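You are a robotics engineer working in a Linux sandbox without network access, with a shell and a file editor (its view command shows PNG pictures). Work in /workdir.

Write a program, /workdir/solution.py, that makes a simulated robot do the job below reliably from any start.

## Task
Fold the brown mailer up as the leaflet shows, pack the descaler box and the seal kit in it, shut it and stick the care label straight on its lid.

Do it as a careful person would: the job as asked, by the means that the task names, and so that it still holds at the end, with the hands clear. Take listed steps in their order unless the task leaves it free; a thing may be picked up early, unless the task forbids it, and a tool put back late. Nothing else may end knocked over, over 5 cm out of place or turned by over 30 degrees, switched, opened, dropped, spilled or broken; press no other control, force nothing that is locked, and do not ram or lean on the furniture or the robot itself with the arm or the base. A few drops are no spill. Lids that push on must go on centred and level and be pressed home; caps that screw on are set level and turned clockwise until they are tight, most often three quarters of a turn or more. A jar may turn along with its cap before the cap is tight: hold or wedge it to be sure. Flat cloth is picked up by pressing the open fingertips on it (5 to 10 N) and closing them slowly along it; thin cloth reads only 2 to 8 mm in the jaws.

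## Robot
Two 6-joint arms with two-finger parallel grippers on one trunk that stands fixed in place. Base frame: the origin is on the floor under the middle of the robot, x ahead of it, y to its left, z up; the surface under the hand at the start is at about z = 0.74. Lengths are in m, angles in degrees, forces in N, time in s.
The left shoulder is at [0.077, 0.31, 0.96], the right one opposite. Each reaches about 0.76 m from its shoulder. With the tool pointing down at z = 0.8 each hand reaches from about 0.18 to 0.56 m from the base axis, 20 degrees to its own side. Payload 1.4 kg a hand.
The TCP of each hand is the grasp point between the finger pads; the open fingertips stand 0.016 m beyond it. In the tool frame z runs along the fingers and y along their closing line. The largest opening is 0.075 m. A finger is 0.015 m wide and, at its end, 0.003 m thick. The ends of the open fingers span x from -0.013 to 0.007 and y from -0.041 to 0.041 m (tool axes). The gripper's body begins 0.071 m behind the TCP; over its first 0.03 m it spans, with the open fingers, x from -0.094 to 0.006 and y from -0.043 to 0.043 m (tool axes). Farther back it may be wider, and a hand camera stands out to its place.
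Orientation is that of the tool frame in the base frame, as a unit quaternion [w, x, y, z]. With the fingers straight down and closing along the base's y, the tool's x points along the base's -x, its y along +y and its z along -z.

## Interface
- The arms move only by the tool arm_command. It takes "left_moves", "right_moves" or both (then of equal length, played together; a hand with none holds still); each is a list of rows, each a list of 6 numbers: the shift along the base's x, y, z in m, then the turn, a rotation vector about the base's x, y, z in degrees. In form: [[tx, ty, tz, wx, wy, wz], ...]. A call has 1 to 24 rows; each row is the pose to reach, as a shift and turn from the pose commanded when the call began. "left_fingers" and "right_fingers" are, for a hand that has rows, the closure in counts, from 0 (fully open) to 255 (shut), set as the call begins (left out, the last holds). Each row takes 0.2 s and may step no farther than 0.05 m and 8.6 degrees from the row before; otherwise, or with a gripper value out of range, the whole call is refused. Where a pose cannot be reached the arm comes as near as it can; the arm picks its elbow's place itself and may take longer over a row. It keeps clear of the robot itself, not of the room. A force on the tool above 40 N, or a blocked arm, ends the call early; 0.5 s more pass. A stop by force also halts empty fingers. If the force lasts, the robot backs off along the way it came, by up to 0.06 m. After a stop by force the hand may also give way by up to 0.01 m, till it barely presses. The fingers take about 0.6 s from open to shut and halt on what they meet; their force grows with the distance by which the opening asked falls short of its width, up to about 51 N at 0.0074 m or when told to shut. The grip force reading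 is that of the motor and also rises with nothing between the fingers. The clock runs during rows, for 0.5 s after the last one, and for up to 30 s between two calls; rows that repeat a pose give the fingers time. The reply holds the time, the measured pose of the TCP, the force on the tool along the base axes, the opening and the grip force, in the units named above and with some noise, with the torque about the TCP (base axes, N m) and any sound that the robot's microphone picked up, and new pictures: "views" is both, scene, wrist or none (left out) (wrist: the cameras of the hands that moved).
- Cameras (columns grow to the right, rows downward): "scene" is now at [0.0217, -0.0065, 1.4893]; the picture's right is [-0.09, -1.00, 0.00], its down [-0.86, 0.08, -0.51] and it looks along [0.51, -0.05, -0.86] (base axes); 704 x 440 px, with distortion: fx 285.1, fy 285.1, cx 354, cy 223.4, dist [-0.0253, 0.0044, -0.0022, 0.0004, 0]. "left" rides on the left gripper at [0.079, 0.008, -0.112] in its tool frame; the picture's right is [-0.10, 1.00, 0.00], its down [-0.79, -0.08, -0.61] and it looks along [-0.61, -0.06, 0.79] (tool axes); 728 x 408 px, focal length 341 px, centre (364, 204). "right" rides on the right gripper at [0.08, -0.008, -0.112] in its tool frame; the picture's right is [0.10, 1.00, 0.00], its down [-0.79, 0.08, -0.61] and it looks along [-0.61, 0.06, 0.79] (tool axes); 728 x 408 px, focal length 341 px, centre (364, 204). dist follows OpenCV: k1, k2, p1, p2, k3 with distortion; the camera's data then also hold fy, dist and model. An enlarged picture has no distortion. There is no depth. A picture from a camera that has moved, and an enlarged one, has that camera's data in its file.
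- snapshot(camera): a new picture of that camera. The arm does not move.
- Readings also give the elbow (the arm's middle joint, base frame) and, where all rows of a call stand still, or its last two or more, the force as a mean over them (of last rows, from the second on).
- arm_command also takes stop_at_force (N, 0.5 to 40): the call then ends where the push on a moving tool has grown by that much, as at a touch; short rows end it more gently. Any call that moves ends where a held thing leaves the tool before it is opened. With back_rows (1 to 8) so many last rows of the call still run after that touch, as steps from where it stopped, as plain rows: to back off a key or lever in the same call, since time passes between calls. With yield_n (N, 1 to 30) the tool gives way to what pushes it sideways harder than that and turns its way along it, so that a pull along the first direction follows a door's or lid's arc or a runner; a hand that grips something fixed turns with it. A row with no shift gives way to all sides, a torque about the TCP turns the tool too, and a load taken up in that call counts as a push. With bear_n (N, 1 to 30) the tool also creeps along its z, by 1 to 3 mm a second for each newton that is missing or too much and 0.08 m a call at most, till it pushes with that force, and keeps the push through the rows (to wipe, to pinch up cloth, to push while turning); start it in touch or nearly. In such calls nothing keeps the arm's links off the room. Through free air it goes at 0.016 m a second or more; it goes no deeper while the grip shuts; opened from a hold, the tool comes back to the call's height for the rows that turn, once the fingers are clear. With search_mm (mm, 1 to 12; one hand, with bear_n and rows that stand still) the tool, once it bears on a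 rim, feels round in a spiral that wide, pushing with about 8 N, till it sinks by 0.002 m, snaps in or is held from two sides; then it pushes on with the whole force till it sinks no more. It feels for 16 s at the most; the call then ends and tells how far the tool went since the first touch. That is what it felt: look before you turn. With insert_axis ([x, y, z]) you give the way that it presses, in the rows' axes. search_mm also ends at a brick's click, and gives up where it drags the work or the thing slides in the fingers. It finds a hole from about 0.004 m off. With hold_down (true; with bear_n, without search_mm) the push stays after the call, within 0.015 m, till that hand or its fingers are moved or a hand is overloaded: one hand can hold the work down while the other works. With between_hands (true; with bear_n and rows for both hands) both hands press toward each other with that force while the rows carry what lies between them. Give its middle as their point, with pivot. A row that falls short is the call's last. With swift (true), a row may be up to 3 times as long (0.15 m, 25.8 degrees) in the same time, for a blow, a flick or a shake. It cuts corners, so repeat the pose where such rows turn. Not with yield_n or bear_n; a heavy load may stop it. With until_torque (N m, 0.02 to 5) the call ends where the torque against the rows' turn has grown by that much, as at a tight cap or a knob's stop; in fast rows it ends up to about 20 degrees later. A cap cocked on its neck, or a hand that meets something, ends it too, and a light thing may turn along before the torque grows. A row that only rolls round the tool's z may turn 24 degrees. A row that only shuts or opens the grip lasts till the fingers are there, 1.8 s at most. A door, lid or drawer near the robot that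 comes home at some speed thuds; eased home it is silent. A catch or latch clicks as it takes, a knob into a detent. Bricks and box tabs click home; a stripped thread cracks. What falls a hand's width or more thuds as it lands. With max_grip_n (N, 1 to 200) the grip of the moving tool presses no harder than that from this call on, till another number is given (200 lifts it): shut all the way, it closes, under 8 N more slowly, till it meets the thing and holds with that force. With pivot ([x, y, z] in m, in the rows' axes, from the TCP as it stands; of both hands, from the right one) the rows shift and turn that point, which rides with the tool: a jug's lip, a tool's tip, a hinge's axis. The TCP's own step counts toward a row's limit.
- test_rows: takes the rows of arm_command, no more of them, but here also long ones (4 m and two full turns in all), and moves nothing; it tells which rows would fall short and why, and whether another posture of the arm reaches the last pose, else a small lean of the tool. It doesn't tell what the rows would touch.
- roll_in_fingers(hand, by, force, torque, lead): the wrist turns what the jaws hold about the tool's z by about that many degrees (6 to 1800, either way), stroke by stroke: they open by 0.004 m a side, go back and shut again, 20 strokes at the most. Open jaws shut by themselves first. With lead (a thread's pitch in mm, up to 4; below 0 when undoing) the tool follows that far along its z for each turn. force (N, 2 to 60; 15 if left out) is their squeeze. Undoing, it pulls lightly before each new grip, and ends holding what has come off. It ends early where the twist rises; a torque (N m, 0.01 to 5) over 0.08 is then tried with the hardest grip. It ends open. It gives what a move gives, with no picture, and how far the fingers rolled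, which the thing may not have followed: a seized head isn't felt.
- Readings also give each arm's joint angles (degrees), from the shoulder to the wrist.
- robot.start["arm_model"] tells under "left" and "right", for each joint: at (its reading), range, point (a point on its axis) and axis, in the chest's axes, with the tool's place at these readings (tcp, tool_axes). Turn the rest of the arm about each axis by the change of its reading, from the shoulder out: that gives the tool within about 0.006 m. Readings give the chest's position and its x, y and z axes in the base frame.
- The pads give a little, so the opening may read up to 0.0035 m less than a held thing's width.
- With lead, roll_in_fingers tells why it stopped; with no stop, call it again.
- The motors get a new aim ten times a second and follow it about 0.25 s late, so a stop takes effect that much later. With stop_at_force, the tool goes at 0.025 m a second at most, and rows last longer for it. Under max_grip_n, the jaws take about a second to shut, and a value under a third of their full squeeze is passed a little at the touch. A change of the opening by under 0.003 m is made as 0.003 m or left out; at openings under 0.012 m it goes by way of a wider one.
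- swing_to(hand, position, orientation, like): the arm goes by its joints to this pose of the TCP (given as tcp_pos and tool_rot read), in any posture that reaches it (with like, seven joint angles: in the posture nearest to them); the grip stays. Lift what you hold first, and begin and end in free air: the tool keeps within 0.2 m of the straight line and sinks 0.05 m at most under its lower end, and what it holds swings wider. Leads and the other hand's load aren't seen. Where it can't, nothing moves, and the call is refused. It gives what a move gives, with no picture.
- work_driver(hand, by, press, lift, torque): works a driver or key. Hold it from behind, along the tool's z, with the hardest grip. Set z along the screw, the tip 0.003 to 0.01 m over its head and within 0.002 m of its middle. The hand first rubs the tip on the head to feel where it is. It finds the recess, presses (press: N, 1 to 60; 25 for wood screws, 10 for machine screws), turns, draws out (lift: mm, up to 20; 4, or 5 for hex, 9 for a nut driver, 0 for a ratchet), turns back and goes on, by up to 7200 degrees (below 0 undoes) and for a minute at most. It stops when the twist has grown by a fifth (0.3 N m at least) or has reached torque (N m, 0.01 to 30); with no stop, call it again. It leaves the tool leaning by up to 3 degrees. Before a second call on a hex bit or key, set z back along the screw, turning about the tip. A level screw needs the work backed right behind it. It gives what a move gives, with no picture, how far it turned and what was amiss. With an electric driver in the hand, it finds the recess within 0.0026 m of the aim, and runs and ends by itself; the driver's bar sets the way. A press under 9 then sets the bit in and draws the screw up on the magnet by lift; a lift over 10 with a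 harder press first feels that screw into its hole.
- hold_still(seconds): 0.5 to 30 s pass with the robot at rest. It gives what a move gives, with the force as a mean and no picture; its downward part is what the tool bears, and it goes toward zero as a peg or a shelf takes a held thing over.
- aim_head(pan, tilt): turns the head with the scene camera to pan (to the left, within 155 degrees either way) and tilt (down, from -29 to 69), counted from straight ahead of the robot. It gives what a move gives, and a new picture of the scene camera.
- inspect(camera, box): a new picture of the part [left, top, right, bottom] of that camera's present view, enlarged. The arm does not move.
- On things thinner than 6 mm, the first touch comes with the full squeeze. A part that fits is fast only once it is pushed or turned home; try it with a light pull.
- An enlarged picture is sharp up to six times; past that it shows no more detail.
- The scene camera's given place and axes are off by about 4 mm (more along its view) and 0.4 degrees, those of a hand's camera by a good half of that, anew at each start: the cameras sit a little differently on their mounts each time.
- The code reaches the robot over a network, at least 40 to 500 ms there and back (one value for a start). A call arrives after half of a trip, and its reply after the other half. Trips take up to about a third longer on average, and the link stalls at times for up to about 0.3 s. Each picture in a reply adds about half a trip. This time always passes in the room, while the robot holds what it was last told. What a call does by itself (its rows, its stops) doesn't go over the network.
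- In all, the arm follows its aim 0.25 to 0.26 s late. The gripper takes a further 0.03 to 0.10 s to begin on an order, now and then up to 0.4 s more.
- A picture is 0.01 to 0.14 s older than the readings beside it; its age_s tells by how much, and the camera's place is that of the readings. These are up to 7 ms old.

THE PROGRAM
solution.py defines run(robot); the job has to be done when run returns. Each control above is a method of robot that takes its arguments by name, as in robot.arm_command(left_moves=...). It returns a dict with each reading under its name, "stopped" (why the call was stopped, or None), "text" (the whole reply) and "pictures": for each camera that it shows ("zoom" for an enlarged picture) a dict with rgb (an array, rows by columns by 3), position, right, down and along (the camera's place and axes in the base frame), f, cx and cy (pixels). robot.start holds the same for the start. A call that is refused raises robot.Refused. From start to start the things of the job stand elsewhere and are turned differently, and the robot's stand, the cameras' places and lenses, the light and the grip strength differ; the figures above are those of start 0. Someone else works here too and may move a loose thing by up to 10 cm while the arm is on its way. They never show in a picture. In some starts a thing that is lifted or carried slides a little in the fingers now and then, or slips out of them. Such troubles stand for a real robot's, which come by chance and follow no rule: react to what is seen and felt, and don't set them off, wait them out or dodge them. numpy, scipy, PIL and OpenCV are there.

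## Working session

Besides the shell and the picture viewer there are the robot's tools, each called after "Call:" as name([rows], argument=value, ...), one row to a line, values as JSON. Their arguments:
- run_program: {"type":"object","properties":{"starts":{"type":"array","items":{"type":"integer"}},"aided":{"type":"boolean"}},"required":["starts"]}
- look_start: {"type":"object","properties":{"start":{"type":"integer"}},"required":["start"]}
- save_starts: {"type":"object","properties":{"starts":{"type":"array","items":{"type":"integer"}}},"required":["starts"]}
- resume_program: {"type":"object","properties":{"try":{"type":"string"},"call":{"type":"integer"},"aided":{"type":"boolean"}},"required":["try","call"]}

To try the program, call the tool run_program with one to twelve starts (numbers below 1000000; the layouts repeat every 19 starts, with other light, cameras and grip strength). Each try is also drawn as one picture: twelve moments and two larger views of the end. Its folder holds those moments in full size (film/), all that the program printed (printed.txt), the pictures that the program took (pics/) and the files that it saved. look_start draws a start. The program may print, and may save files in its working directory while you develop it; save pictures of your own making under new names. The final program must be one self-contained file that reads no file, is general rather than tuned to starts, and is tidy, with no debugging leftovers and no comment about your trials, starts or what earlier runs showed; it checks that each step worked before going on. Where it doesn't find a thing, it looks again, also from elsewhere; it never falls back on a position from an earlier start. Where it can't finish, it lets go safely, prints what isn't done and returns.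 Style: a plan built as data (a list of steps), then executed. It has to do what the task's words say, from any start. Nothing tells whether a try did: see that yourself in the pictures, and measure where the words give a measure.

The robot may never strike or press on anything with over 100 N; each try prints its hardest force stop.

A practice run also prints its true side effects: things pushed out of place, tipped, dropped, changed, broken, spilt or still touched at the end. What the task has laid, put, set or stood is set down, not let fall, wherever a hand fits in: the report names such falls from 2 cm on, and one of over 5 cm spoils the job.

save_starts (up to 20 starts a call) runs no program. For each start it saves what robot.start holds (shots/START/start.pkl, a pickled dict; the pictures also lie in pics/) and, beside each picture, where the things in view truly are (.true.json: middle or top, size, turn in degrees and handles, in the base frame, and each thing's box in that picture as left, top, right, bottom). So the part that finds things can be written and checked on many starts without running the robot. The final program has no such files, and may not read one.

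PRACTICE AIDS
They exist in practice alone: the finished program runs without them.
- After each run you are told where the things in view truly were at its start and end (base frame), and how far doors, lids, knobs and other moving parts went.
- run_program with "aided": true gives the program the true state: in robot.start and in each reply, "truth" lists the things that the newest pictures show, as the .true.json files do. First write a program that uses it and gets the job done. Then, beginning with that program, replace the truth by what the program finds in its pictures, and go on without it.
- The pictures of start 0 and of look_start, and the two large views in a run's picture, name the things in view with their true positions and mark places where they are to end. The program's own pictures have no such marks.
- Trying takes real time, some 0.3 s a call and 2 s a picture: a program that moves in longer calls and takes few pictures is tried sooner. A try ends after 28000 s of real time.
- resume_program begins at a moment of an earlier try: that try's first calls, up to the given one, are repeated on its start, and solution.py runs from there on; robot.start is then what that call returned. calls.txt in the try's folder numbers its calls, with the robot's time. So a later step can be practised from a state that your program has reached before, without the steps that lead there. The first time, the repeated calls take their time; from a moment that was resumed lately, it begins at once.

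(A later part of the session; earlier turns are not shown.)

```bash
cd /workdir; cat src/g_job.py
```

```text
# ---------------------------------------------------------------- the job

PARKED = Way((470, 270, 190), aim())
TABLE_AREA = grid([190, 780], [-560, 560], [0])
ANYWHERE = vec(450, 0, BOARD.height), 650
HEAD_AIMS = (0, 60), (-15, 55), (15, 55), (0, 68)
PINKNESS = {"descaler box": -1, "seal kit": 1}
# Postures from which a hand camera looks at the blank: yaw, tilt, lean and the camera's height.
VIEWS = ((0, 15, -10, 240), (60, 35, 5, 220), (20, 0, -25, 200), (100, 10, -25, 210), (-30, 30, 0, 210),
         (130, 25, 10, 220), (80, -15, 0, 210), (30, -10, 15, 220), (0, 40, -20, 190), (90, 35, -15, 200),
         (-40, 15, -20, 200), (45, 20, -30, 200))


Holder = namedtuple("Holder", "side hold frame")


class Job:
    def __init__(self, robot):
        self.rig = Rig(robot)
        self.head = self.scene = self.table = self.room = self.goods = self.frame = self.holder = self.stages = self.placed = None
        self.scene_error, self.angles, self.locked, self.shoved = np.zeros(6), {}, set(), False

    def attempt(self, step):
        """Does a step; after trouble the hands back off, the mailer is sought again and the step is done once more."""
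        try:
            step.action(self, *step.arguments)
        except Trouble as trouble:
            print(f"Trying again to {step.task}, as {trouble}.")
            self.back_off()
            if self.angles:
                self.look()
                self.slide(self.stages)
                self.take_places()
            else:
                self.survey()
            step.action(self, *step.arguments)

    def back_off(self):
        """The working hands let go and draw back along their fingers, then a holding hand rises, and both are parked."""
        for side in HAND:
            tcp, tool, _ = self.rig.state(side, AHEAD)
            here, back = (Way(*for_hand(Way(tcp + tool @ (FINGERTIP - distance * Z), tool), side)[:2]) for distance in (0, 60))
            if here.at[2] < 190 and not (self.holder and self.holder.side == side):
                with suppress(Trouble):
                    self.rig.play([move(side, [here], min(self.rig.opening(side) + 22, OPEN), wait=2, grip=200)], AHEAD)
                    self.rig.play([move(side, [back], step=10)], AHEAD)
        self.holder = None
        self.park()

    # Looking

    def zoom(self, points):
        pixels, size = self.scene.project(points), self.scene.rgb.shape[1::-1]
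        box = np.clip([pixels.min(0) - 6, pixels.max(0) + 6], 0, size).astype(int).ravel().tolist()
        return View.of(self.rig.call("inspect", camera="scene", box=box)["pictures"]["zoom"]).moved(self.scene_error)

    def close_up(self, frame, *angle_sets):
        corners = np.vstack([face for angles in angle_sets for face in mailer_faces(frame, angles)])
        return self.zoom(np.vstack([corners + shift for shift in grid([-15, 15], [-15, 15], [0])]))

    def park(self, *sides):
        for side in sides or HAND:
            if self.rig.state(side, AHEAD)[0][2] < 125:
                with suppress(OutOfReach):
                    self.rig.play([move(side, [110])], AHEAD)
            self.rig.travel(side, PARKED, AHEAD)

    def in_the_way(self):
        """Balls that stand for what may hide the card: the arms, and the label once the lid is shut."""
        balls = [ball for side in HAND for ball in self.rig.arms[side].balls(self.rig.read_joints(side))]
        return balls + [(self.frame.out(LABEL_ON_LID + u * X), 34) for u in (-24, 0, 24) if self.angles.get("lid", 0) > 80]

    def look(self, aims=()):
        """Measures where the mailer lies and how the creases stand that were meant to move; seeks it if it has been moved."""
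        expected = {**self.angles, **{name: aims[name].usual for name in aims}}
        for _ in range(4):
            before, view = self.frame, self.close_up(self.frame, self.angles, expected)
            setting = self.table, self.room.on_table, self.in_the_way(), before
            self.frame, angles, fill = find_mailer(view, *setting, expected, list(aims), self.locked)
            if fill < .2:
                self.frame = find_moved_mailer(self.zoom(TABLE_AREA), *setting, self.angles)
            elif self.frame.gap_to(before) < 15:
                self.angles = angles
                return
        raise Trouble("the mailer is not to be seen")

    def aim_head(self, pan, tilt):
        if self.head != (pan, tilt):
            self.head = pan, tilt
            self.scene = View.of(self.rig.call("aim_head", pan=pan, tilt=tilt)["pictures"]["scene"])
            self.table = table_hue(self.scene)

    def survey(self):
        """Finds the blank and everything that stands about it."""
        self.park()
        for head in HEAD_AIMS:
            self.aim_head(*head)
            wide = self.zoom(TABLE_AREA)
            blank = find_blank(wide, self.table)
            if blank.share > .45:
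                break
        else:
            raise Trouble("the blank is not to be seen")
        self.frame = blank.frame
        self.map_room(wide)
        self.look()

    def map_room(self, view):
        found = [find_goods(view, self.table, pinkness, *ANYWHERE) for pinkness in PINKNESS.values()]
        self.goods, label = [each.frame for each in found if each.share > .35], find_label(view, self.table)
        self.room = Room(view, self.table, mailer_faces(self.frame, self.angles), self.goods, label.frame if label.share > .6 else None)

    def seek(self, what, find, least_share):
        """Looks over the table for a thing, and again with the head turned where it is not found."""
        home = self.head
        for head in (home, *HEAD_AIMS):
            self.aim_head(*head)
            found = find(self.zoom(TABLE_AREA))
            if found.share > least_share:
                self.aim_head(*home)
                return found.frame
            self.park()
        raise Trouble(f"the {what} is not to be seen")

    def hand_view(self, side):
        return self.rig.arms[side].true_view(self.rig.hand_view(side), self.rig.read_joints(side))

    def true_up_scene_camera(self):
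        """The blank's known shape tells how the scene camera is tilted."""
        view = self.close_up(self.frame, {})
        fit = fit_rim(lit_warmth(view), .06, lambda values: (view.moved(values[3:]), mailer_faces(Frame(*values[:3]), {})),
                      np.r_[self.frame.pose, np.zeros(6)], vec(50, 50, 10, 3, 3, 4, .3, .3, .3), (4, 3))
        self.scene_error = fit.values[3:]
        self.survey()

    def calibrate(self, count):
        """Each hand looks at the blank from several sides and touches it, which shows where the hand truly is."""
        for side in HAND:
            arm = self.rig.arms[side]
            for _ in range(3):
                before, learnt = self.frame, (arm.errors, arm.sightings, arm.touches)
                seen = self.sight_blank(side, count)
                if seen >= count / 2:
                    self.touch_blank(side)
                self.park(side)
                self.look()
                if self.frame.gap_to(before) < 2 and seen >= count / 2:
                    break
                arm.errors, arm.sightings, arm.touches = learnt
                self.survey()
            else:
                raise Trouble(f"the {HAND[side]} hand camera does not show the blank")

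    def sight_blank(self, side, count):
        arm, seen = self.rig.arms[side], 0
        middle = AHEAD.into(self.frame.out(BLANK_MIDDLE)) * (side, 1, 1)
        for *posture, height in VIEWS:
            tool = aim(*posture)
            sight_line = tool @ (-.35, 0, .94)
            tip = middle + sight_line * height / sight_line[2] - tool @ (80, 0, -128)
            ways = [Way(tip + shift, tool) for shift in ((0, 0, 0), (30, -25, 0), (60, -50, 0), (0, 30, 0))]
            ways = [way for way in ways if self.room.hand_margins(arm, poses_of([move(side, [way])], side), AHEAD).min() > 8]
            if ways and seen < count:
                self.rig.travel(side, ways[0], AHEAD)
                seen += arm.sight(self.rig.hand_view(side), self.rig.read_joints(side), mailer_faces(self.frame, {}))
        return seen

    def touch_blank(self, side):
        pin = self.room.best_pin(self.rig.arms, side, self.frame, 7)
        self.rig.go_and_play(pin[:2], AHEAD)
        self.rig.arms[side].touch(self.rig.read_joints(side))
        self.rig.play(pin[2:], AHEAD)

    # Making room

    def shove_board(self, stages):
        """The board with the goods is pushed a little aside where it lies on the blank or crowds the work."""
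        arms, goods = self.rig.arms, self.goods
        edge = len(goods) == 2 and not self.shoved and self.room.edge_to_shove(arms, board_under(goods), self.frame, stages)
        for height in (2, 0) if edge else ():
            pin = self.room.best_pin(arms, RIGHT, self.frame, 15)
            self.rig.go_and_play(pin[:2], AHEAD)
            self.shoved = True
            self.rig.go_and_play(self.room.best_shove(arms, edge, height)[1], edge)
            self.rig.play(pin[2:], AHEAD)
            self.survey()
            if all(before.gap_to(after) > SHOVE / 2 for before, after in zip(goods, self.goods)):
                return

    def slide(self, stages):
        """Slides the mailer to where the hands have room for the next of these stages."""
        self.stages = stages
        for _ in range(3):
            goal, least = self.room.work_place(self.rig.arms, stages, self.frame)

            def good_enough():
                return self.room.work_strain(self.rig.arms, stages, self.frame) < max(1.15 * least + .25, .8) or self.frame.gap_to(goal) < 5

            if good_enough() or self.rolled_walls() == 1:
                break
            self.release()
            for _ in range(10):
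                before = self.frame
                self.slide_toward(goal, stages[0].rim)
                if good_enough() or self.frame.gap_to(before) < 2:
                    break
            if self.angles:
                self.take_places()
            else:
                self.survey()
        self.placed = self.frame

    def slide_toward(self, goal, rim):
        if self.rolled_walls():
            self.rig.go_and_play(carrying(self.frame, goal, -30), self.frame)
            self.frame = goal
        else:
            path = self.room.slide_path(rim, self.frame, goal)
            path = path[:max(2, sum(self.frame.gap_to(frame) < 70 for frame in path))]
            self.rig.go_and_play(self.room.best_stroke(self.rig.arms, path, not self.angles), AHEAD)
            self.frame = path[-1]
        self.look()

    def take_places(self):
        for side in HAND:
            self.rig.travel(side, resting(), self.frame)

    # Folding

    def hold(self, side, hold):
        """Has one hand hold the mailer down, and sets it anew wherever the mailer has shifted."""
        for outward in (0, 1.5, -1):
            if self.frame.gap_to(self.placed) > 20:
                self.slide(self.stages)
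            if (self.holder and self.holder[:2] == (side, hold) and self.frame.gap_to(self.holder.frame) < 4
                    and self.rig.height_over_aim(side) > -hold.give):
                return
            self.release()
            self.rig.play(hold_down(side, hold._replace(at=hold.at + outward * X)), self.frame)
            self.holder = Holder(side, hold, self.frame)
            self.look()

    def lift_holder(self):
        self.rig.play(let_go(*self.holder[:2]), self.holder.frame)
        self.holder = None

    def release(self):
        if self.holder:
            self.lift_holder()
            self.look()

    def fold(self, side, script, hold, aims):
        """One hand works on the card while the other holds it, till its creases stand within their aims."""
        if script is pry_front and self.room.front_overhang(self.frame) > 0:
            script = lift_overhanging_front
        for _ in range(3):
            self.hold(-side, hold)
            self.rig.play(script(side), self.frame)
            self.look(aims)
            amiss = [name for name, aim in aims.items() if not aim.least <= self.angles[name] <= aim.most]
            if not amiss:
                return
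        raise Trouble(f"the {amiss[0]} does not stay where it was folded")

    def roll(self, side):
        """Rolls a side wall over the ears until its tab is heard to click home."""
        self.hold(-side, IN_TRAY)
        clicks = self.rig.clicks
        self.rig.play(roll_side_wall(side), self.frame)
        if self.rig.opening(side) < 4.2:
            self.rig.play(leave_side_wall(side), self.frame)
            raise Trouble("the jaws have not caught the double wall")
        for grip in (10, 15, 15, 22):
            self.rig.play(drag_side_wall(side, grip), self.frame)
            if self.rig.clicks > clicks:
                break
            self.release()
        self.rig.play(leave_side_wall(side), self.frame)
        if self.rig.clicks == clicks:
            raise Trouble("its tab does not click into the floor")
        self.locked.update(["front wall", "back wall"], (part(name, side) for name in SIDE_WALL))
        self.angles = {**self.angles, **dict.fromkeys(self.locked, 90)}
        self.look()

    def rolled_walls(self):
        return sum(part("outer wall", side) in self.locked for side in HAND)

    def shut(self, side):
        """Shuts the lid, and feels by the pressing finger that nothing holds it up."""
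        self.hold(-side, ON_WALL_TOP)
        self.rig.play(shut_lid(side), self.frame)
        self.lift_holder()
        for push in (5, 16):
            self.rig.play(press_lid(side, push), self.frame)
            if shut := self.rig.height_over_aim(side) < 4.5:
                break
        self.rig.play(leave_lid(side), self.frame)
        self.look({"lid": Aim(85, 90, 100), "tuck flap": Aim(72, 90, 200)})
        if not shut or self.angles["lid"] < 83 or self.angles["tuck flap"] < 72:
            raise Trouble("the lid does not stay shut")

    # Packing

    def lies_in_tray(self, name):
        """Where one of the goods lies in the tray, in the mailer's frame, if it does."""
        view = self.close_up(self.frame, self.angles)
        front_wall = dict(zip(PANELS, mailer_faces(self.frame, self.angles)))["front wall"]
        found = find_goods(view, self.table, PINKNESS[name], self.frame.origin + 2 * HALF_CARD * Z, 70,
                           hidden=cv2.dilate(cover(view, [front_wall]), np.ones((7, 7))))
        return self.frame.into(found.frame.origin) if found.share > .25 else None

    def pack(self, name, u):
        self.release()
        for _ in range(4):
            if self.frame.gap_to(self.placed) > 20:
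                self.slide(self.stages)
            way_back = self.pick_up(name)
            if not way_back:
                continue
            try:
                self.rig.play(bring_goods(LEFT, u), self.frame)
                self.rig.play(put_goods(LEFT, u), self.frame)
            except Trouble:
                self.park(LEFT)
                self.rig.go_and_play(*way_back)
                raise
            self.look()
            if self.lies_in_tray(name) is not None:
                return
        raise Trouble(f"the {name} could not be put into the tray")

    def pick_up(self, name):
        """Returns the moves that would put it back, with their frame, if the hand has got hold of it."""
        def awkwardness(frame, lean):
            return self.room.hand_strain(self.rig.arms, take_goods(LEFT, BOARD.height, lean), frame, True) + lean / 20

        self.park(LEFT)
        goods = self.seek(name, lambda view: find_goods(view, self.table, PINKNESS[name], *ANYWHERE), .35)
        frame, lean = min(((goods.shifted(0, 0, way), lean) for way in (90, -90) for lean in (-33, -27, -21)),
                          key=lambda choice: awkwardness(*choice))
        self.rig.go_and_play([move(LEFT, [over_goods(100, lean), over_goods(45, lean)], 66)], frame)
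        found = find_goods(self.hand_view(LEFT), self.table, PINKNESS[name], frame.origin + BOARD.height * Z, 40, 6)
        if found.share < .4 or np.linalg.norm(found.frame.origin - frame.origin) > 25:
            return None
        frame = Frame(*found.frame.origin[:2], frame.yaw + wrap(found.frame.yaw + 90 - frame.yaw, 180))
        bottom = BOARD.height * (found.bottom > 2)
        self.rig.play(take_goods(LEFT, bottom, lean), frame)
        return self.rig.opening(LEFT) > 40 and (put_goods_back(LEFT, bottom, lean), frame)

    def square_goods(self):
        """Goods that lie close to a side wall would stop the lid's wing."""
        for name in PINKNESS:
            for _ in range(3):
                place = self.lies_in_tray(name)
                if place is None:
                    raise Trouble(f"the {name} is not in the tray")
                if abs(place[0]) < 35:
                    break
                self.rig.play(nudge_goods(LEFT if place[0] > 0 else RIGHT), self.frame)
                self.look()

    # Labelling

    def stick_label(self):
        self.release()
        for _ in range(4):
            self.park()
            label = self.seek("care label", lambda view: find_label(view, self.table), .65)
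            grip, place = self.room.label_grip_and_place(self.rig.arms, label, self.frame)
            if self.frame.gap_to(place) > 8:
                self.rig.go_and_play(carrying(self.frame, place), self.frame)
                self.frame = place
                self.park()
                self.look()
            if self.peel_label(grip, label):
                self.rig.go_and_play(grip.lay(LABEL_ON_LID), self.frame)
                self.park(RIGHT)
                return
        raise Trouble("the label could not be taken off its feeder")

    def peel_label(self, grip, label):
        self.rig.go_and_play(grip.approach(FEEDER.height * Z), label)
        found = refind_label(self.hand_view(RIGHT), label, FEEDER.height, 5)
        if found.share < .45 or found.frame.gap_to(label) > 20:
            self.rig.play([move(RIGHT, [140])], label)
            return False
        self.rig.play(grip.peel(found.bottom * Z), found.frame)
        left = refind_label(self.hand_view(RIGHT), found.frame, found.bottom, 1)
        return left.share < .5 or left.frame.gap_to(found.frame) > 10

    def press_label(self):
        def label_on_lid():
            self.look()
            found = refind_label(self.close_up(self.frame, self.angles), self.frame.shifted(*LABEL_ON_LID[:2]), LABEL_ON_LID[2], .1)
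            at, askew = self.frame.into(found.frame.origin) + LABEL_ON_LID[2] * Z, wrap(found.frame.yaw - self.frame.yaw)
            if found.share < .4 or abs(askew) > 6 or (np.abs(at[:2]) > (35, 22)).any():
                raise Trouble("the label does not lie straight on the lid")
            return at

        self.rig.play(press_label(LEFT, label_on_lid()), self.frame)
        label_on_lid()


SIDE_WALL = ("front ear", "back ear", "outer wall", "wall top", "inner wall")
Step = namedtuple("Step", "task action arguments moves", defaults=((), []))
Aim = namedtuple("Aim", "least usual most")


def folding(task, side, script, hold, aims):
    """A fold by one hand; aims give the least, the usual and the greatest angle for the creases that move."""
    aims = {name if name in PANELS else part(name, side): Aim(*aim) for name, aim in aims.items()}
    return Step(task, Job.fold, (side, script, hold, aims), script(side) + hold_down(-side, hold))


def rolling(task, side):
    return Step(task, Job.roll, (side,), roll_side_wall(side) + hold_down(-side, IN_TRAY))


def packing(task, name, u):
    return Step(task, Job.pack, (name, u), put_goods(LEFT, u))


def stage(rim, steps):
    """What these steps take up on the table, and every pose that they take the hands through."""
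    return Stage(rim, {side: poses_of([each for step in steps for each in step.moves], side) for side in HAND})


ANY = (-90, 0, 200)
RAISING = [
    folding("pry up the left side flap", LEFT, pry_side, ON_FLOOR, {"inner wall": (8, 14, 40)}),
    folding("pry up the right side flap", RIGHT, pry_side, ON_FLOOR, {"inner wall": (8, 14, 40)}),
    folding("pry up the front wall", RIGHT, pry_front, ON_FLOOR, {"front wall": (8, 16, 40)}),
    folding("pry up the right lid wing", RIGHT, pry_wing, ON_FLOOR, {"lid wing": (8, 14, 40)}),
    folding("raise the lid", RIGHT, raise_lid, BEFORE_LID, {"back wall": (10, 34, 60)}),
    folding("fold up the back wall", RIGHT, crease_back_wall, ON_OUTER_WALL,
            {"back wall": (65, 90, 110), "lid": ANY, "lid wing": (-90, 27, 90), "left back ear": (-90, -15, 90), "right back ear": (-90, -15, 90)}),
    folding("straighten the right lid wing", RIGHT, straighten_wing, ON_OUTER_WALL, {"lid wing": (-25, -8, 8), "back wall": (50, 90, 110), "lid": ANY}),
]
WALLING = [
    folding("fold up the front wall", RIGHT, crease_front_wall, ON_OUTER_WALL, {"front wall": (70, 90, 110), "left front ear": (-90, -20, 90), "right front ear": (-90, -20, 90)}),
    folding("fold in the right back ear", RIGHT, fold_back_ear, ON_OUTER_WALL, {"back ear": (70, 95, 130), "back wall": (50, 78, 110)}),
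    folding("fold in the right front ear", RIGHT, fold_front_ear, ON_OUTER_WALL, {"front ear": (70, 95, 130), "front wall": (50, 84, 110)}),
    folding("fold in the left back ear", LEFT, fold_back_ear, ON_OUTER_WALL, {"back ear": (70, 95, 130), "back wall": (50, 78, 110)}),
    folding("fold in the left front ear", LEFT, fold_front_ear, ON_OUTER_WALL, {"front ear": (70, 95, 130), "front wall": (50, 84, 110)}),
    folding("set the back wall upright", LEFT, right_back_wall, ON_OUTER_WALL, {"back wall": (50, 87, 110), "lid": ANY}),
    rolling("roll the left side wall", LEFT),
    rolling("roll the right side wall", RIGHT),
]
CLOSING = [
    packing("pack the descaler box", "descaler box", -28),
    packing("pack the seal kit", "seal kit", 28),
    Step("square the goods in the tray", Job.square_goods),
    folding("turn the left lid wing forward", LEFT, start_wing, ON_WALL_TOP, {"lid wing": (22, 54, 125), "lid": ANY}),
    folding("fold in the left lid wing", LEFT, fold_wing, ON_WALL_TOP, {"lid wing": (80, 97, 125), "lid": ANY}),
    folding("turn the right lid wing forward", RIGHT, start_wing, ON_WALL_TOP, {"lid wing": (22, 54, 125), "lid": ANY}),
    folding("fold in the right lid wing", RIGHT, fold_wing, ON_WALL_TOP, {"lid wing": (80, 97, 125), "lid": ANY}),
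    folding("crease the tuck flap", RIGHT, crease_tuck_flap, ON_WALL_TOP, {"tuck flap": (20, 44, 90), "lid": ANY}),
    Step("shut the lid", Job.shut, (RIGHT,), shut_lid(RIGHT) + press_lid(RIGHT, 0) + leave_lid(RIGHT) + hold_down(LEFT, ON_WALL_TOP)),
]
STAGES = [stage(BLANK_RIM, RAISING), stage(LID_UP_RIM, WALLING), stage(TRAY_RIM, CLOSING)]
PLAN = [
    Step("find the blank", Job.survey),
    Step("true up the scene camera", Job.true_up_scene_camera),
    Step("measure the arms roughly", Job.calibrate, (4,)),
    Step("clear the board out of the way", Job.shove_board, (STAGES[1:2],)),
    Step("slide the blank to where both hands reach it", Job.slide, (STAGES,)),
    Step("measure the arms", Job.calibrate, (8,)),
    Step("bring the hands to the blank", Job.take_places),
    *RAISING,
    Step("make room for folding the walls", Job.slide, (STAGES[1:],)),
    *WALLING,
    Step("make room for packing and shutting", Job.slide, (STAGES[2:],)),
    *CLOSING,
    Step("stick the label on the lid", Job.stick_label),
    Step("press the label on", Job.press_label),
    Step("take the hands away", Job.park),
]


def run(robot):
    job = Job(robot)
    for number, step in enumerate(PLAN):
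        try:
            job.attempt(step)
        except (Trouble, ValueError, cv2.error) as trouble:
            with suppress(Trouble):
                job.back_off()
            print(f"Stopped, as {trouble}. Not done: {'; '.join(step.task for step in PLAN[number:])}.")
            return
    print("The mailer is folded, packed, shut and labelled.")
```

```bash
cd /workdir; cat src/c_motion.py src/f_room.py
```

```text
# ---------------------------------------------------------------- motion

# A waypoint puts a point of the fingertips (touch, from their middle) at a place and pushes with a force.
# Waypoints are written for the right hand, and mirrored for the left. A plain number is a straight rise.
Way = namedtuple("Way", "at tool force touch", defaults=((0, 0, 0), (0, 0)))
Move = namedtuple("Move", "ways jaws step wait grip", defaults=(None, 25, 0, None))
Rows = namedtuple("Rows", "tcp tool force point")
POINTING_DOWN = np.diag([-1., 1, -1])
OPEN = 75


def aim(yaw=0, tilt=0, lean=0):
    """The tool pointing down, its camera yawed from the front to its own side, its top tilted outward
    and leant toward the lid."""
    return turn(Y, tilt) @ turn(X, -lean) @ turn(Z, 90 + yaw) @ POINTING_DOWN


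def move(side, ways, jaws=None, **options):
    return Move({side: ways}, jaws, **options)


def for_hand(way, side):
    """A waypoint's place, tool, force and point of the tool, for one of the hands."""
    mirror = vec(side, 1, 1)
    return (mirror * way.at, mirror[:, None] * way.tool * (1, side, 1), mirror * way.force,
            FINGERTIP + (way.touch[0], side * way.touch[1], 0))


def interpolate(state, ways, side, step, swivel=6):
    """Rows that lead from a state (TCP, tool, force) through the waypoints."""
    tcp, tool, force = state
    rows = []
    for way in ways:
        if isinstance(way, Way):
            at, to_tool, to_force, point = for_hand(way, side)
        else:
            point = FINGERTIP
            at, to_tool, to_force = (tcp + tool @ point) * (1, 1, 0) + way * Z, tool, np.zeros(3)
        start, swing = tcp + tool @ point, to_rotvec(to_tool @ tool.T)
        spans = (np.linalg.norm(at - start) / step, np.linalg.norm(swing) / swivel, np.linalg.norm(to_force - force) / 2.5)
        count = max(1, int(np.ceil(max(spans) - 1e-6)))
        share = np.arange(1, count + 1)[:, None] / count
        tools = from_rotvec(share * swing) @ tool
        rows.append((start + share * (at - start) - tools @ point, tools, force + share * (to_force - force),
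                     np.tile(point, (count, 1))))
        tcp, tool, force = (values[-1] for values in rows[-1][:3])
    return Rows(*map(np.concatenate, zip(*rows)))


def in_steps(start, poses):
    """The poses, with others put between wherever a step is longer than the robot takes."""
    steps = []
    for tcp, tool in poses:
        shift, swing = tcp - start[0], to_rotvec(tool @ start[1].T)
        count = int(max(np.linalg.norm(shift) / 49, np.linalg.norm(swing) / 8.5)) + 1
        steps += [(start[0] + shift * k / count, from_rotvec(swing * k / count) @ start[1]) for k in range(1, count + 1)]
        start = tcp, tool
    return steps


class Rig:
    """Drives both arms to true poses, allowing for their errors, friction and softness."""

    def __init__(self, robot):
        self.robot, self.reply = robot, robot.start
        self.arms = {side: Arm(side, robot.start) for side in HAND}
        self.commanded = {side: self.reading(side) for side in HAND}
        self.joints = {side: self.read_joints(side) for side in HAND}
        self.drift = {side: np.zeros(6) for side in HAND}
        self.force = {side: np.zeros(3) for side in HAND}
        self.misses = {side: [np.zeros(6)] * 3 for side in HAND}
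        self.clicks = 0

    def call(self, name, **arguments):
        try:
            reply = getattr(self.robot, name)(**arguments)
        except self.robot.Refused as refusal:
            raise Trouble(f"{name} was refused: {refusal}")
        if "left_tcp_pos" in reply:
            self.reply = reply
        self.clicks += len(re.findall(r"heard:.*click", reply.get("text", "")))
        return reply

    def reading(self, side):
        w, x, y, z = self.reply[f"{HAND[side]}_tool_rot"]
        return np.array(self.reply[f"{HAND[side]}_tcp_pos"]) * 1000 - TABLE_TOP, Rotation.from_quat([x, y, z, w]).as_matrix()

    def read_joints(self, side):
        return self.arms[side].inverse(*self.reading(side))

    def opening(self, side):
        return self.reply[f"{HAND[side]}_grip_width"] * 1000

    def state(self, side, frame):
        """Where the hand was last sent, in a frame."""
        tcp, tool = self.arms[side].true_pose(self.joints[side])
        return frame.into(tcp), frame.axes.T @ tool, self.force[side] @ frame.axes

    def hand_view(self, side):
        picture = self.call("snapshot", camera=HAND[side])["pictures"][HAND[side]]
        return View.of(picture)

    def height_over_aim(self, side):
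        """How far the hand has stayed above where it was last sent."""
        arm = self.arms[side]
        return (arm.true_pose(self.read_joints(side))[0] - arm.true_pose(self.joints[side])[0])[2]

    def joints_at(self, side, rows, frame):
        joints = self.arms[side].joints_for(frame.out(rows.tcp), frame.axes @ rows.tool)
        if self.arms[side].margin(joints).min() < 0:
            raise OutOfReach(f"the {HAND[side]} hand cannot reach that far")
        return joints

    def play(self, moves, frame):
        states = {side: self.state(side, frame) for side in HAND}

        def track(side, each):
            rows = interpolate(states[side], each.ways[side], side, each.step)
            states[side] = rows.tcp[-1], rows.tool[-1], rows.force[-1]
            return self.joints_at(side, rows, frame), rows.force @ frame.axes.T, rows.point

        for each, tracks in [(each, {side: track(side, each) for side in each.ways}) for each in moves]:
            options = {} if each.grip is None else {"max_grip_n": each.grip}
            if each.jaws is not None:
                options.update({f"{HAND[side]}_fingers": round(255 * (1 - each.jaws / OPEN)) for side in tracks})
            self.send({side: self.commands(side, *track) for side, track in tracks.items()}, each.wait, options)
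            for side in tracks:
                self.note_miss(side)

    def go_and_play(self, moves, frame):
        for side, ways in moves[0].ways.items():
            self.travel(side, ways[0], frame)
        self.play(moves, frame)

    def commands(self, side, joints, forces, points):
        """Poses to command so that the soft joints come to these angles and push with these forces."""
        arm, leads = self.arms[side], []
        for row in joints:
            self.drift[side] = np.clip(self.drift[side] + (row - self.joints[side]) / .15, -1, 1)
            self.joints[side] = row
            leads.append(self.drift[side] * JOINT_FRICTION)
        aims = joints + leads - self.usual_miss(side)
        pushes = arm.give(joints, forces, points)

        def poses(share):
            return list(zip(*arm.forward(np.clip(aims + share * pushes, arm.low + .3, arm.high - .3))))

        # A hard push aims far beyond the hand, and has to be eased where it would aim into the robot's trunk.
        hardest, share = np.linalg.norm(forces, axis=1).argmax(), 1
        push = np.linalg.norm(forces[hardest])
        while push > 8 and share * push > 2 and self.falls_short(side, poses(1.05 * share)[hardest]):
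            share -= 2 / push
        self.force[side] = share * forces[-1]
        return poses(share)

    def rows(self, side, poses):
        tcp0, tool0 = self.commanded[side]
        return {f"{HAND[side]}_moves": [[*map(float, (tcp - tcp0) / 1000), *map(float, to_rotvec(tool @ tool0.T))] for tcp, tool in poses]}

    def falls_short(self, side, pose):
        return "would fall short" in self.call("test_rows", **self.rows(side, [pose]))["text"]

    def usual_miss(self, side):
        return np.mean(self.misses[side][-40:], 0)

    def note_miss(self, side):
        """Learns by how much the joints come to rest beside their aim in free air."""
        tcp, tool, force = self.state(side, AHEAD)
        miss = self.read_joints(side) - self.joints[side]
        if (tcp + tool @ FINGERTIP)[2] > 70 and not force.any() and np.abs(miss).max() < 2.5:
            self.misses[side].append(self.usual_miss(side) + np.clip(miss, -.7, .7))

    def send(self, tracks, wait=0, options=None):
        tracks = {side: in_steps(self.commanded[side], poses) for side, poses in tracks.items()}
        count = max(map(len, tracks.values())) + wait
        tracks = {side: poses + poses[-1:] * (count - len(poses)) for side, poses in tracks.items()}
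        done = 0
        while done < count:
            arguments, before = dict(options or {}), dict(self.commanded)
            for side, poses in tracks.items():
                arguments.update(self.rows(side, poses[done:done + 24]))
            reply = self.call("arm_command", **arguments)
            self.commanded.update({side: poses[done:done + 24][-1] for side, poses in tracks.items()})
            stopped = reply["stopped"] or ""
            if "held thing" in stopped or any(f"{HAND[side]} hand" in stopped for side in HAND if side not in tracks):
                # Card that leaves the jaws or jolts the holding hand stops both where they stand, so both are sent on afresh.
                done += int(re.search(r"row (\d+)", stopped)[1])
                self.commanded = {side: self.reading(side) for side in HAND}
                self.send({side: [tracks[side][done - 1] if side in tracks else before[side]] for side in HAND}, 2, options)
            elif stopped or re.search(r"short|out of reach|would meet", reply["text"]):
                self.start_from_readings(stopped)
                raise Trouble(stopped or "a hand fell short of its path")
            else:
                done += 24

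    def start_from_readings(self, stopped):
        """After a movement has gone wrong, each hand is sent to where it stands."""
        for side, hand in HAND.items():
            stands, self.joints[side] = self.reading(side), self.read_joints(side)
            self.drift[side], self.force[side] = np.zeros(6), np.zeros(3)
            if not stopped:
                self.call("swing_to", hand=hand, position=self.reply[f"{hand}_tcp_pos"], orientation=self.reply[f"{hand}_tool_rot"],
                          like=self.reply[f"{hand}_joint angles"])
            self.commanded[side] = stands

    def travel(self, side, way, frame):
        """Goes by the joints to a far pose, no lower than the lower end."""
        arm = self.arms[side]
        rows = interpolate(self.state(side, frame), [way], side, 1000, 360)
        start, end = self.joints[side], self.joints_at(side, rows, frame)[-1]
        joints = np.linspace(start, end, int(np.abs(end - start).max() / 4) + 3)
        tcp, tool = arm.forward(joints)
        for lift in (1, .75, .5, .25, 0):
            raised = arm.inverse(tcp + lift * np.outer(np.maximum(tcp[[0, -1], 2].min() - tcp[:, 2], 0), Z), tool)
            if arm.margin(raised).min() >= 0:
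                joints = raised
                break
        self.send({side: self.commands(side, joints[1:], np.zeros((len(joints) - 1, 3)), FINGERTIP)})
        self.note_miss(side)


# ---------------------------------------------------------------- room to work

MAP_X, MAP_Y, CELL = np.arange(100, 900, 4), np.arange(-700, 700, 4), 4
TRUNK_FRONT, TRUNK_TOP = 172, 105
GRIPPER = FINGERTIP + vec(*[(x, way * half, -back) for way in (1, -1) for x, half, back in (
    (0, 3, 0), (-20, 6, 16), (-45, 14, 46), (-75, 21, 64), (7, 23, 71), (-94, 43, 80), (-45, 43, 87), (7, 43, 87),
    (-94, 43, 117), (7, 43, 117), (58, 25, 107), (100, 25, 107), (100, 25, 150))])
BLANK_RIM = np.vstack([edge_blends([BLANK], 9)[0] @ BLANK, BLANK])
LID_UP_RIM = BLANK_RIM[BLANK_RIM[:, 1] < 50]
TRAY_RIM = grid(np.linspace(-81, 81, 7), [-47, 47], [0])
Poses = namedtuple("Poses", "tcp tool force point")
Stage = namedtuple("Stage", "rim poses")


def signed_distance(mask):
    """Distance to a region of the map, below zero inside it."""
    return CELL * (distance_transform_edt(~mask) - distance_transform_edt(mask))


def strain(margins):
    """Grows steeply as margins, in mm, run out."""
    margins = np.asarray(margins)
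    return np.where(margins > 0, np.exp(-np.abs(margins) / 8), 1 - margins / 4).sum()


def poses_of(moves, side):
    """The waypoints of one hand in these moves."""
    ways = [way for each in moves for way in each.ways.get(side, []) if isinstance(way, Way)]
    at, tool, force, point = map(np.array, zip(*(for_hand(way, side) for way in ways)))
    return Poses(at - apply(tool, point), tool, force, point)


class Room:
    """Where the table ends and where things stand on it."""

    def __init__(self, view, table, mailer, goods, label):
        seen, cells = hues(view, table), grid(MAP_X, MAP_Y, [0])

        def on_map(mask):
            return np.uint8(view.sample(np.float32(mask), view.project(cells)) > .5).reshape(len(MAP_X), len(MAP_Y))

        def near(frame, half_length, half_width):
            return (np.abs(frame.into(cells)[:, :2]) < (half_length, half_width)).all(1).reshape(bare.shape)

        bare = on_map(bare_table(seen))
        top = np.maximum.accumulate(outline(bare, 500)) > 0
        self.to_edge = signed_distance(~top)
        things = (self.to_edge > 8) & (bare == 0) & (cv2.dilate(on_map(cover(view, mailer)), np.ones((3, 3))) == 0)
        things = cv2.morphologyEx(np.uint8(things), cv2.MORPH_OPEN, np.ones((3, 3))) > 0
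        if label:
            things |= near(label, LABEL.length / 2, LABEL.width / 2)
        low = np.any([near(frame, 70, 60) for frame in goods] + [np.zeros_like(things)], 0)
        self.to_board, self.to_tall_things = signed_distance(things & low), signed_distance(things & ~low)
        self.board_shift = np.zeros(3)

    def with_board_shifted(self, shift):
        room = copy(self)
        room.board_shift = shift
        return room

    @staticmethod
    def read(distances, points):
        cells = (points[..., :2] - (MAP_X[0], MAP_Y[0])) / CELL
        return map_coordinates(distances, np.moveaxis(cells, -1, 0), order=1, mode="nearest")

    def to_things(self, points):
        return np.minimum(self.read(self.to_tall_things, points), self.read(self.to_board, points - self.board_shift))

    def on_table(self, points):
        return self.read(self.to_edge, points) > 3

    def hand_margins(self, arm, poses, frame):
        """What these poses leave to the joints' limits, the trunk, low things and tall things."""
        tcp, tool = frame.out(poses.tcp), frame.axes @ poses.tool
        joints = arm.joints_for(tcp, tool)
        # The robot keeps clear of its trunk by where the hand is sent to; half of each push should fit in.
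        sent = arm.forward(joints + arm.give(joints, poses.force @ frame.axes.T / 2, poses.point))
        body, read_body = (at[:, None] + GRIPPER @ axes.transpose(0, 2, 1) for at, axes in ((tcp, tool), sent))
        read_body = np.where(np.isnan(read_body), body, read_body)
        body[:, :2] += apply(tool, poses.point - FINGERTIP)[:, None]
        height = body[..., 2]
        return vec(arm.margin(joints).min(),
                   np.maximum(read_body[..., 0] - TRUNK_FRONT, read_body[..., 2] - TRUNK_TOP).min(),
                   np.maximum(self.to_things(body) - 6, height - 30).min(),
                   np.maximum(self.read(self.to_tall_things, body) - 8, height - 80).min())

    def front_overhang(self, frame):
        """How far the front wall's edge stands out over the table's, where it is lifted."""
        return -self.read(self.to_edge, frame.out([FRONT_FLAP.pad(0, 0).at]))[0]

    def mailer_margins(self, rim, frame):
        overhang = self.front_overhang(frame)
        return vec(self.to_things(frame.out(rim)).min() - 8,
                   self.read(self.to_edge, frame.out(vec((-205, -25, 0), (205, -25, 0), (-80, -46, 0), (80, -46, 0)))).min(),
                   max(-overhang - 6, overhang - 8))

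    def hand_strain(self, arms, moves, frame, reaching_for_a_thing=False):
        sides = {side for each in moves for side in each.ways}
        return sum(strain(self.hand_margins(arms[side], poses_of(moves, side), frame)[:2 if reaching_for_a_thing else 4])
                   for side in sides)

    def work_strain(self, arms, stages, frame):
        """The strain of the next stage of the work, and a little of the later ones', for which the mailer can be moved again."""
        strains = [strain(self.mailer_margins(rim, frame)) + sum(strain(self.hand_margins(arms[side], poses[side], frame)) for side in HAND)
                   for rim, poses in stages]
        return strains[0] + np.log1p(strains[1:]).sum() / 2

    def work_place(self, arms, stages, now):
        """Where the mailer should lie for these stages of the work, and the strain that is left there."""
        def score(pose):
            return -self.work_strain(arms, stages, Frame(*pose)) - now.gap_to(Frame(*pose)) / 500

        seeds = sorted(grid([345, 375, 405], np.arange(-120, 81, 40), [-100, -90, -80]), key=score)[-3:]
        place = Frame(*max((climb(score, seed, (2, 3, 1)) for seed in [now.pose, *seeds]), key=lambda found: found[1])[0])
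        return place, self.work_strain(arms, stages, place)

    def edge_to_shove(self, arms, board, blank, stages):
        """The board's edge to push on where the board lies on the blank or crowds these stages of the work, else None."""
        def strain_after(edge):
            shift = -SHOVE * edge.axes @ X
            rim = board.out(grid(np.linspace(-.5, .5, 5) * BOARD.length, np.linspace(-.5, .5, 3) * BOARD.width, [0])) + shift
            return (self.with_board_shifted(shift).work_place(arms, stages, blank)[1] + self.best_shove(arms, edge)[0]
                    + strain([self.read(self.to_tall_things, rim).min(), self.read(self.to_edge, rim).min()]))

        ways = sorted(ways_off_blank(board, blank), key=lambda way: way[1])
        if ways[0][1] > 9:
            return ways[0][0]
        now = self.work_place(arms, stages, blank)[1]
        strains = {edge: strain_after(edge) for edge, distance in ways if distance < SHOVE and now > 1.8}
        return min((edge for edge in strains if strains[edge] < now - .8), key=strains.get, default=None)

    def best_pin(self, arms, side, blank, force):
        """The way of pressing on the flat blank that leaves a hand the most room; in the frame AHEAD."""
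        spots = [spot for spot in blank.out(grid([-110, -35, 35, 110], [0], [0]).tolist() + [(0, 140, 0)]) if self.read(self.to_edge, spot[None]) > 20]
        pins = [pin_down(side, AHEAD.into(spot) * (side, 1, 1), lean, force) for spot in spots for lean in (0, -22)]
        return min(pins, key=lambda moves: self.hand_strain(arms, moves, AHEAD))

    def best_shove(self, arms, edge, height=2):
        shoves = [shove_board(tilt, height) for tilt in (0, 8, -12)]
        return min(((self.hand_strain(arms, moves, edge, True), moves) for moves in shoves), key=lambda each: each[0])

    def slide_path(self, rim, start, goal):
        """Poses close together along which the mailer slides past the things on the table."""
        first, last = (frame.shifted(*BLANK_MIDDLE[:2]).pose for frame in (start, goal))
        shares, knots = np.linspace(0, 1, 25), np.linspace(0, 1, 5)

        def along(vias, end):
            return np.column_stack([np.interp(shares, knots, column) for column in np.vstack([first, vias.reshape(3, 3), end]).T])

        def score(vias, end):
            poses = along(vias, end)
            rims = poses[:, None] * (1, 1, 0) + (rim - BLANK_MIDDLE) @ turn(Z, poses[:, 2]).transpose(0, 2, 1)
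            strains = [strain([things, edge - 70]) for things, edge in
                       zip(self.to_things(rims).min(1), self.read(self.to_edge, poses))]
            steps = np.linalg.norm(np.diff(poses, axis=0) * (1, 1, 2), axis=1)
            return -steps @ (1 + np.convolve(strains, (1, 1), "valid")) - steps @ steps / 20

        turning = wrap(last[2] - first[2])
        ends = [vec(*last[:2], first[2] + each) for each in (turning, turning - 360 * np.sign(turning)) if abs(each) < 260]
        vias, _, end = max(((*climb(lambda vias: score(vias, end), np.linspace(first, end, 5)[1:4].ravel(), (3, 3, 2) * 3), end)
                            for end in ends), key=lambda found: found[1])
        return [Frame(*pose).shifted(*-BLANK_MIDDLE[:2]) for pose in along(vias, end)]

    def best_stroke(self, arms, path, flat):
        """The way of dragging the mailer along a path that leaves the hands the most room."""
        def stroke_strain(spots, leans):
            tracks = np.array([frame.out(spots) for frame in path])
            margins = [(tracks[:, 1, 1] - tracks[:, 0, 1]).min() - 150, self.read(self.to_edge, tracks).min() - 10]
            moves = dragging(path, spots, leans, tilt)
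            hands = [self.hand_margins(arms[side], poses_of(moves, side), AHEAD) for side in HAND]
            return strain(np.concatenate([margins, *hands])) - sum(leans) / 500 - np.ptp(tracks[len(path) // 2, :, 1]) / 1000

        pairs = ((110, 0), (-110, 0)), ((0, -70), (0, 160)), ((110, -10), (-50, 140)), ((-110, -10), (50, 140))
        pairs, tilt = (pairs, 10) if flat else ([((126, 0), (-126, 0))], 30)
        choices = [(vec((*pair[way], 2.5), (*pair[1 - way], 2.5)), leans) for pair in pairs for way in (0, 1)
                   for leans in ((0, 0), (0, -22), (-22, 0), (-22, -22))]
        return dragging(path, *min(choices, key=lambda choice: stroke_strain(*choice)), tilt)

    def label_grip_and_place(self, arms, label, now):
        """The grip on the label and the place of the shut mailer that leave the hands the most room."""
        def peel_strain(grip):
            moves = grip.approach(FEEDER.height * Z) + grip.peel(FEEDER.height * Z)
            return self.hand_strain(arms, moves, label, True) + grip.slope / 40 + abs(grip.swing) / 200

        def best_place(grip):
            moves = grip.lay(LABEL_ON_LID) + press_label(LEFT, LABEL_ON_LID)
            poses = {side: poses_of(moves, side) for side in HAND}

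            def score(pose):
                goal = Frame(*pose)
                rim = goal.out(TRAY_RIM)
                margins = [self.hand_margins(arms[side], poses[side], goal) for side in HAND]
                margins.append([self.to_things(rim).min() - 10, self.read(self.to_edge, rim).min() - 10])
                return -strain(np.concatenate(margins)) - self.hand_strain(arms, carrying(now, goal), now) - now.gap_to(goal) / 500

            pose, top = climb(score, now.pose + (25, 0, 20), (4, 4, 2))
            return top - peel_strain(grip), grip, Frame(*pose)

        grips = sorted((LabelGrip(swing, slope) for swing in (-15, 0, 15, 30, 45) for slope in (35, 40, 46)), key=peel_strain)
        return max(map(best_place, grips[:4]), key=lambda found: found[0])[1:]


def board_under(goods):
    first, second = (frame.origin for frame in goods)
    return Frame(*(first + second)[:2] / 2, heading(second - first))


def ways_off_blank(board, blank):
    """Yields each edge of the board, and how far the board has to be pushed by it to be clear of the blank."""
    for quarter, (length, width) in enumerate([BOARD[:2], BOARD[1::-1]] * 2):
        edge = board.shifted(0, 0, 90 * quarter).shifted(length / 2, 0)
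        rim = edge.into(blank.out(BLANK_RIM))
        yield edge, 7 - rim[np.abs(rim[:, 1]) < width / 2 + 3, 0].min(initial=7)


def dragging(path, spots, leans, tilt):
    """Both hands press on spots of the blank and drag it along a path; in the frame AHEAD."""
    stages = {}
    for side, spot, lean in zip(HAND, spots, leans):
        tool = aim(0, tilt, lean)
        track = np.array([AHEAD.into(frame.out(spot)) for frame in path]) * (side, 1, 1)
        track += (track - track[0]) * (.05 + 3 / max(np.linalg.norm(track[-1] - track[0]), 6))
        steps = np.gradient(track, axis=0)
        pulls = 3 * steps / max(np.linalg.norm(steps, axis=1).mean(), 10 / len(track)) - 4 * Z
        stages[side] = ([Way(track[0] + 90 * Z, tool)], [Way(track[0] + 6 * Z, tool)], [Way(track[0], tool), Way(track[0], tool, -4 * Z)],
                        [Way(at, tool, pull) for at, pull in zip(track, pulls)] + [Way(track[-1], tool, -Z), 30],
                        [Way(track[-1] + (60, 0, 110), aim(0, 22, lean))])
    return [Move({side: stages[side][k] for side in HAND}, 0, step) for k, step in enumerate((25, 25, 3, 8, 25))]
```

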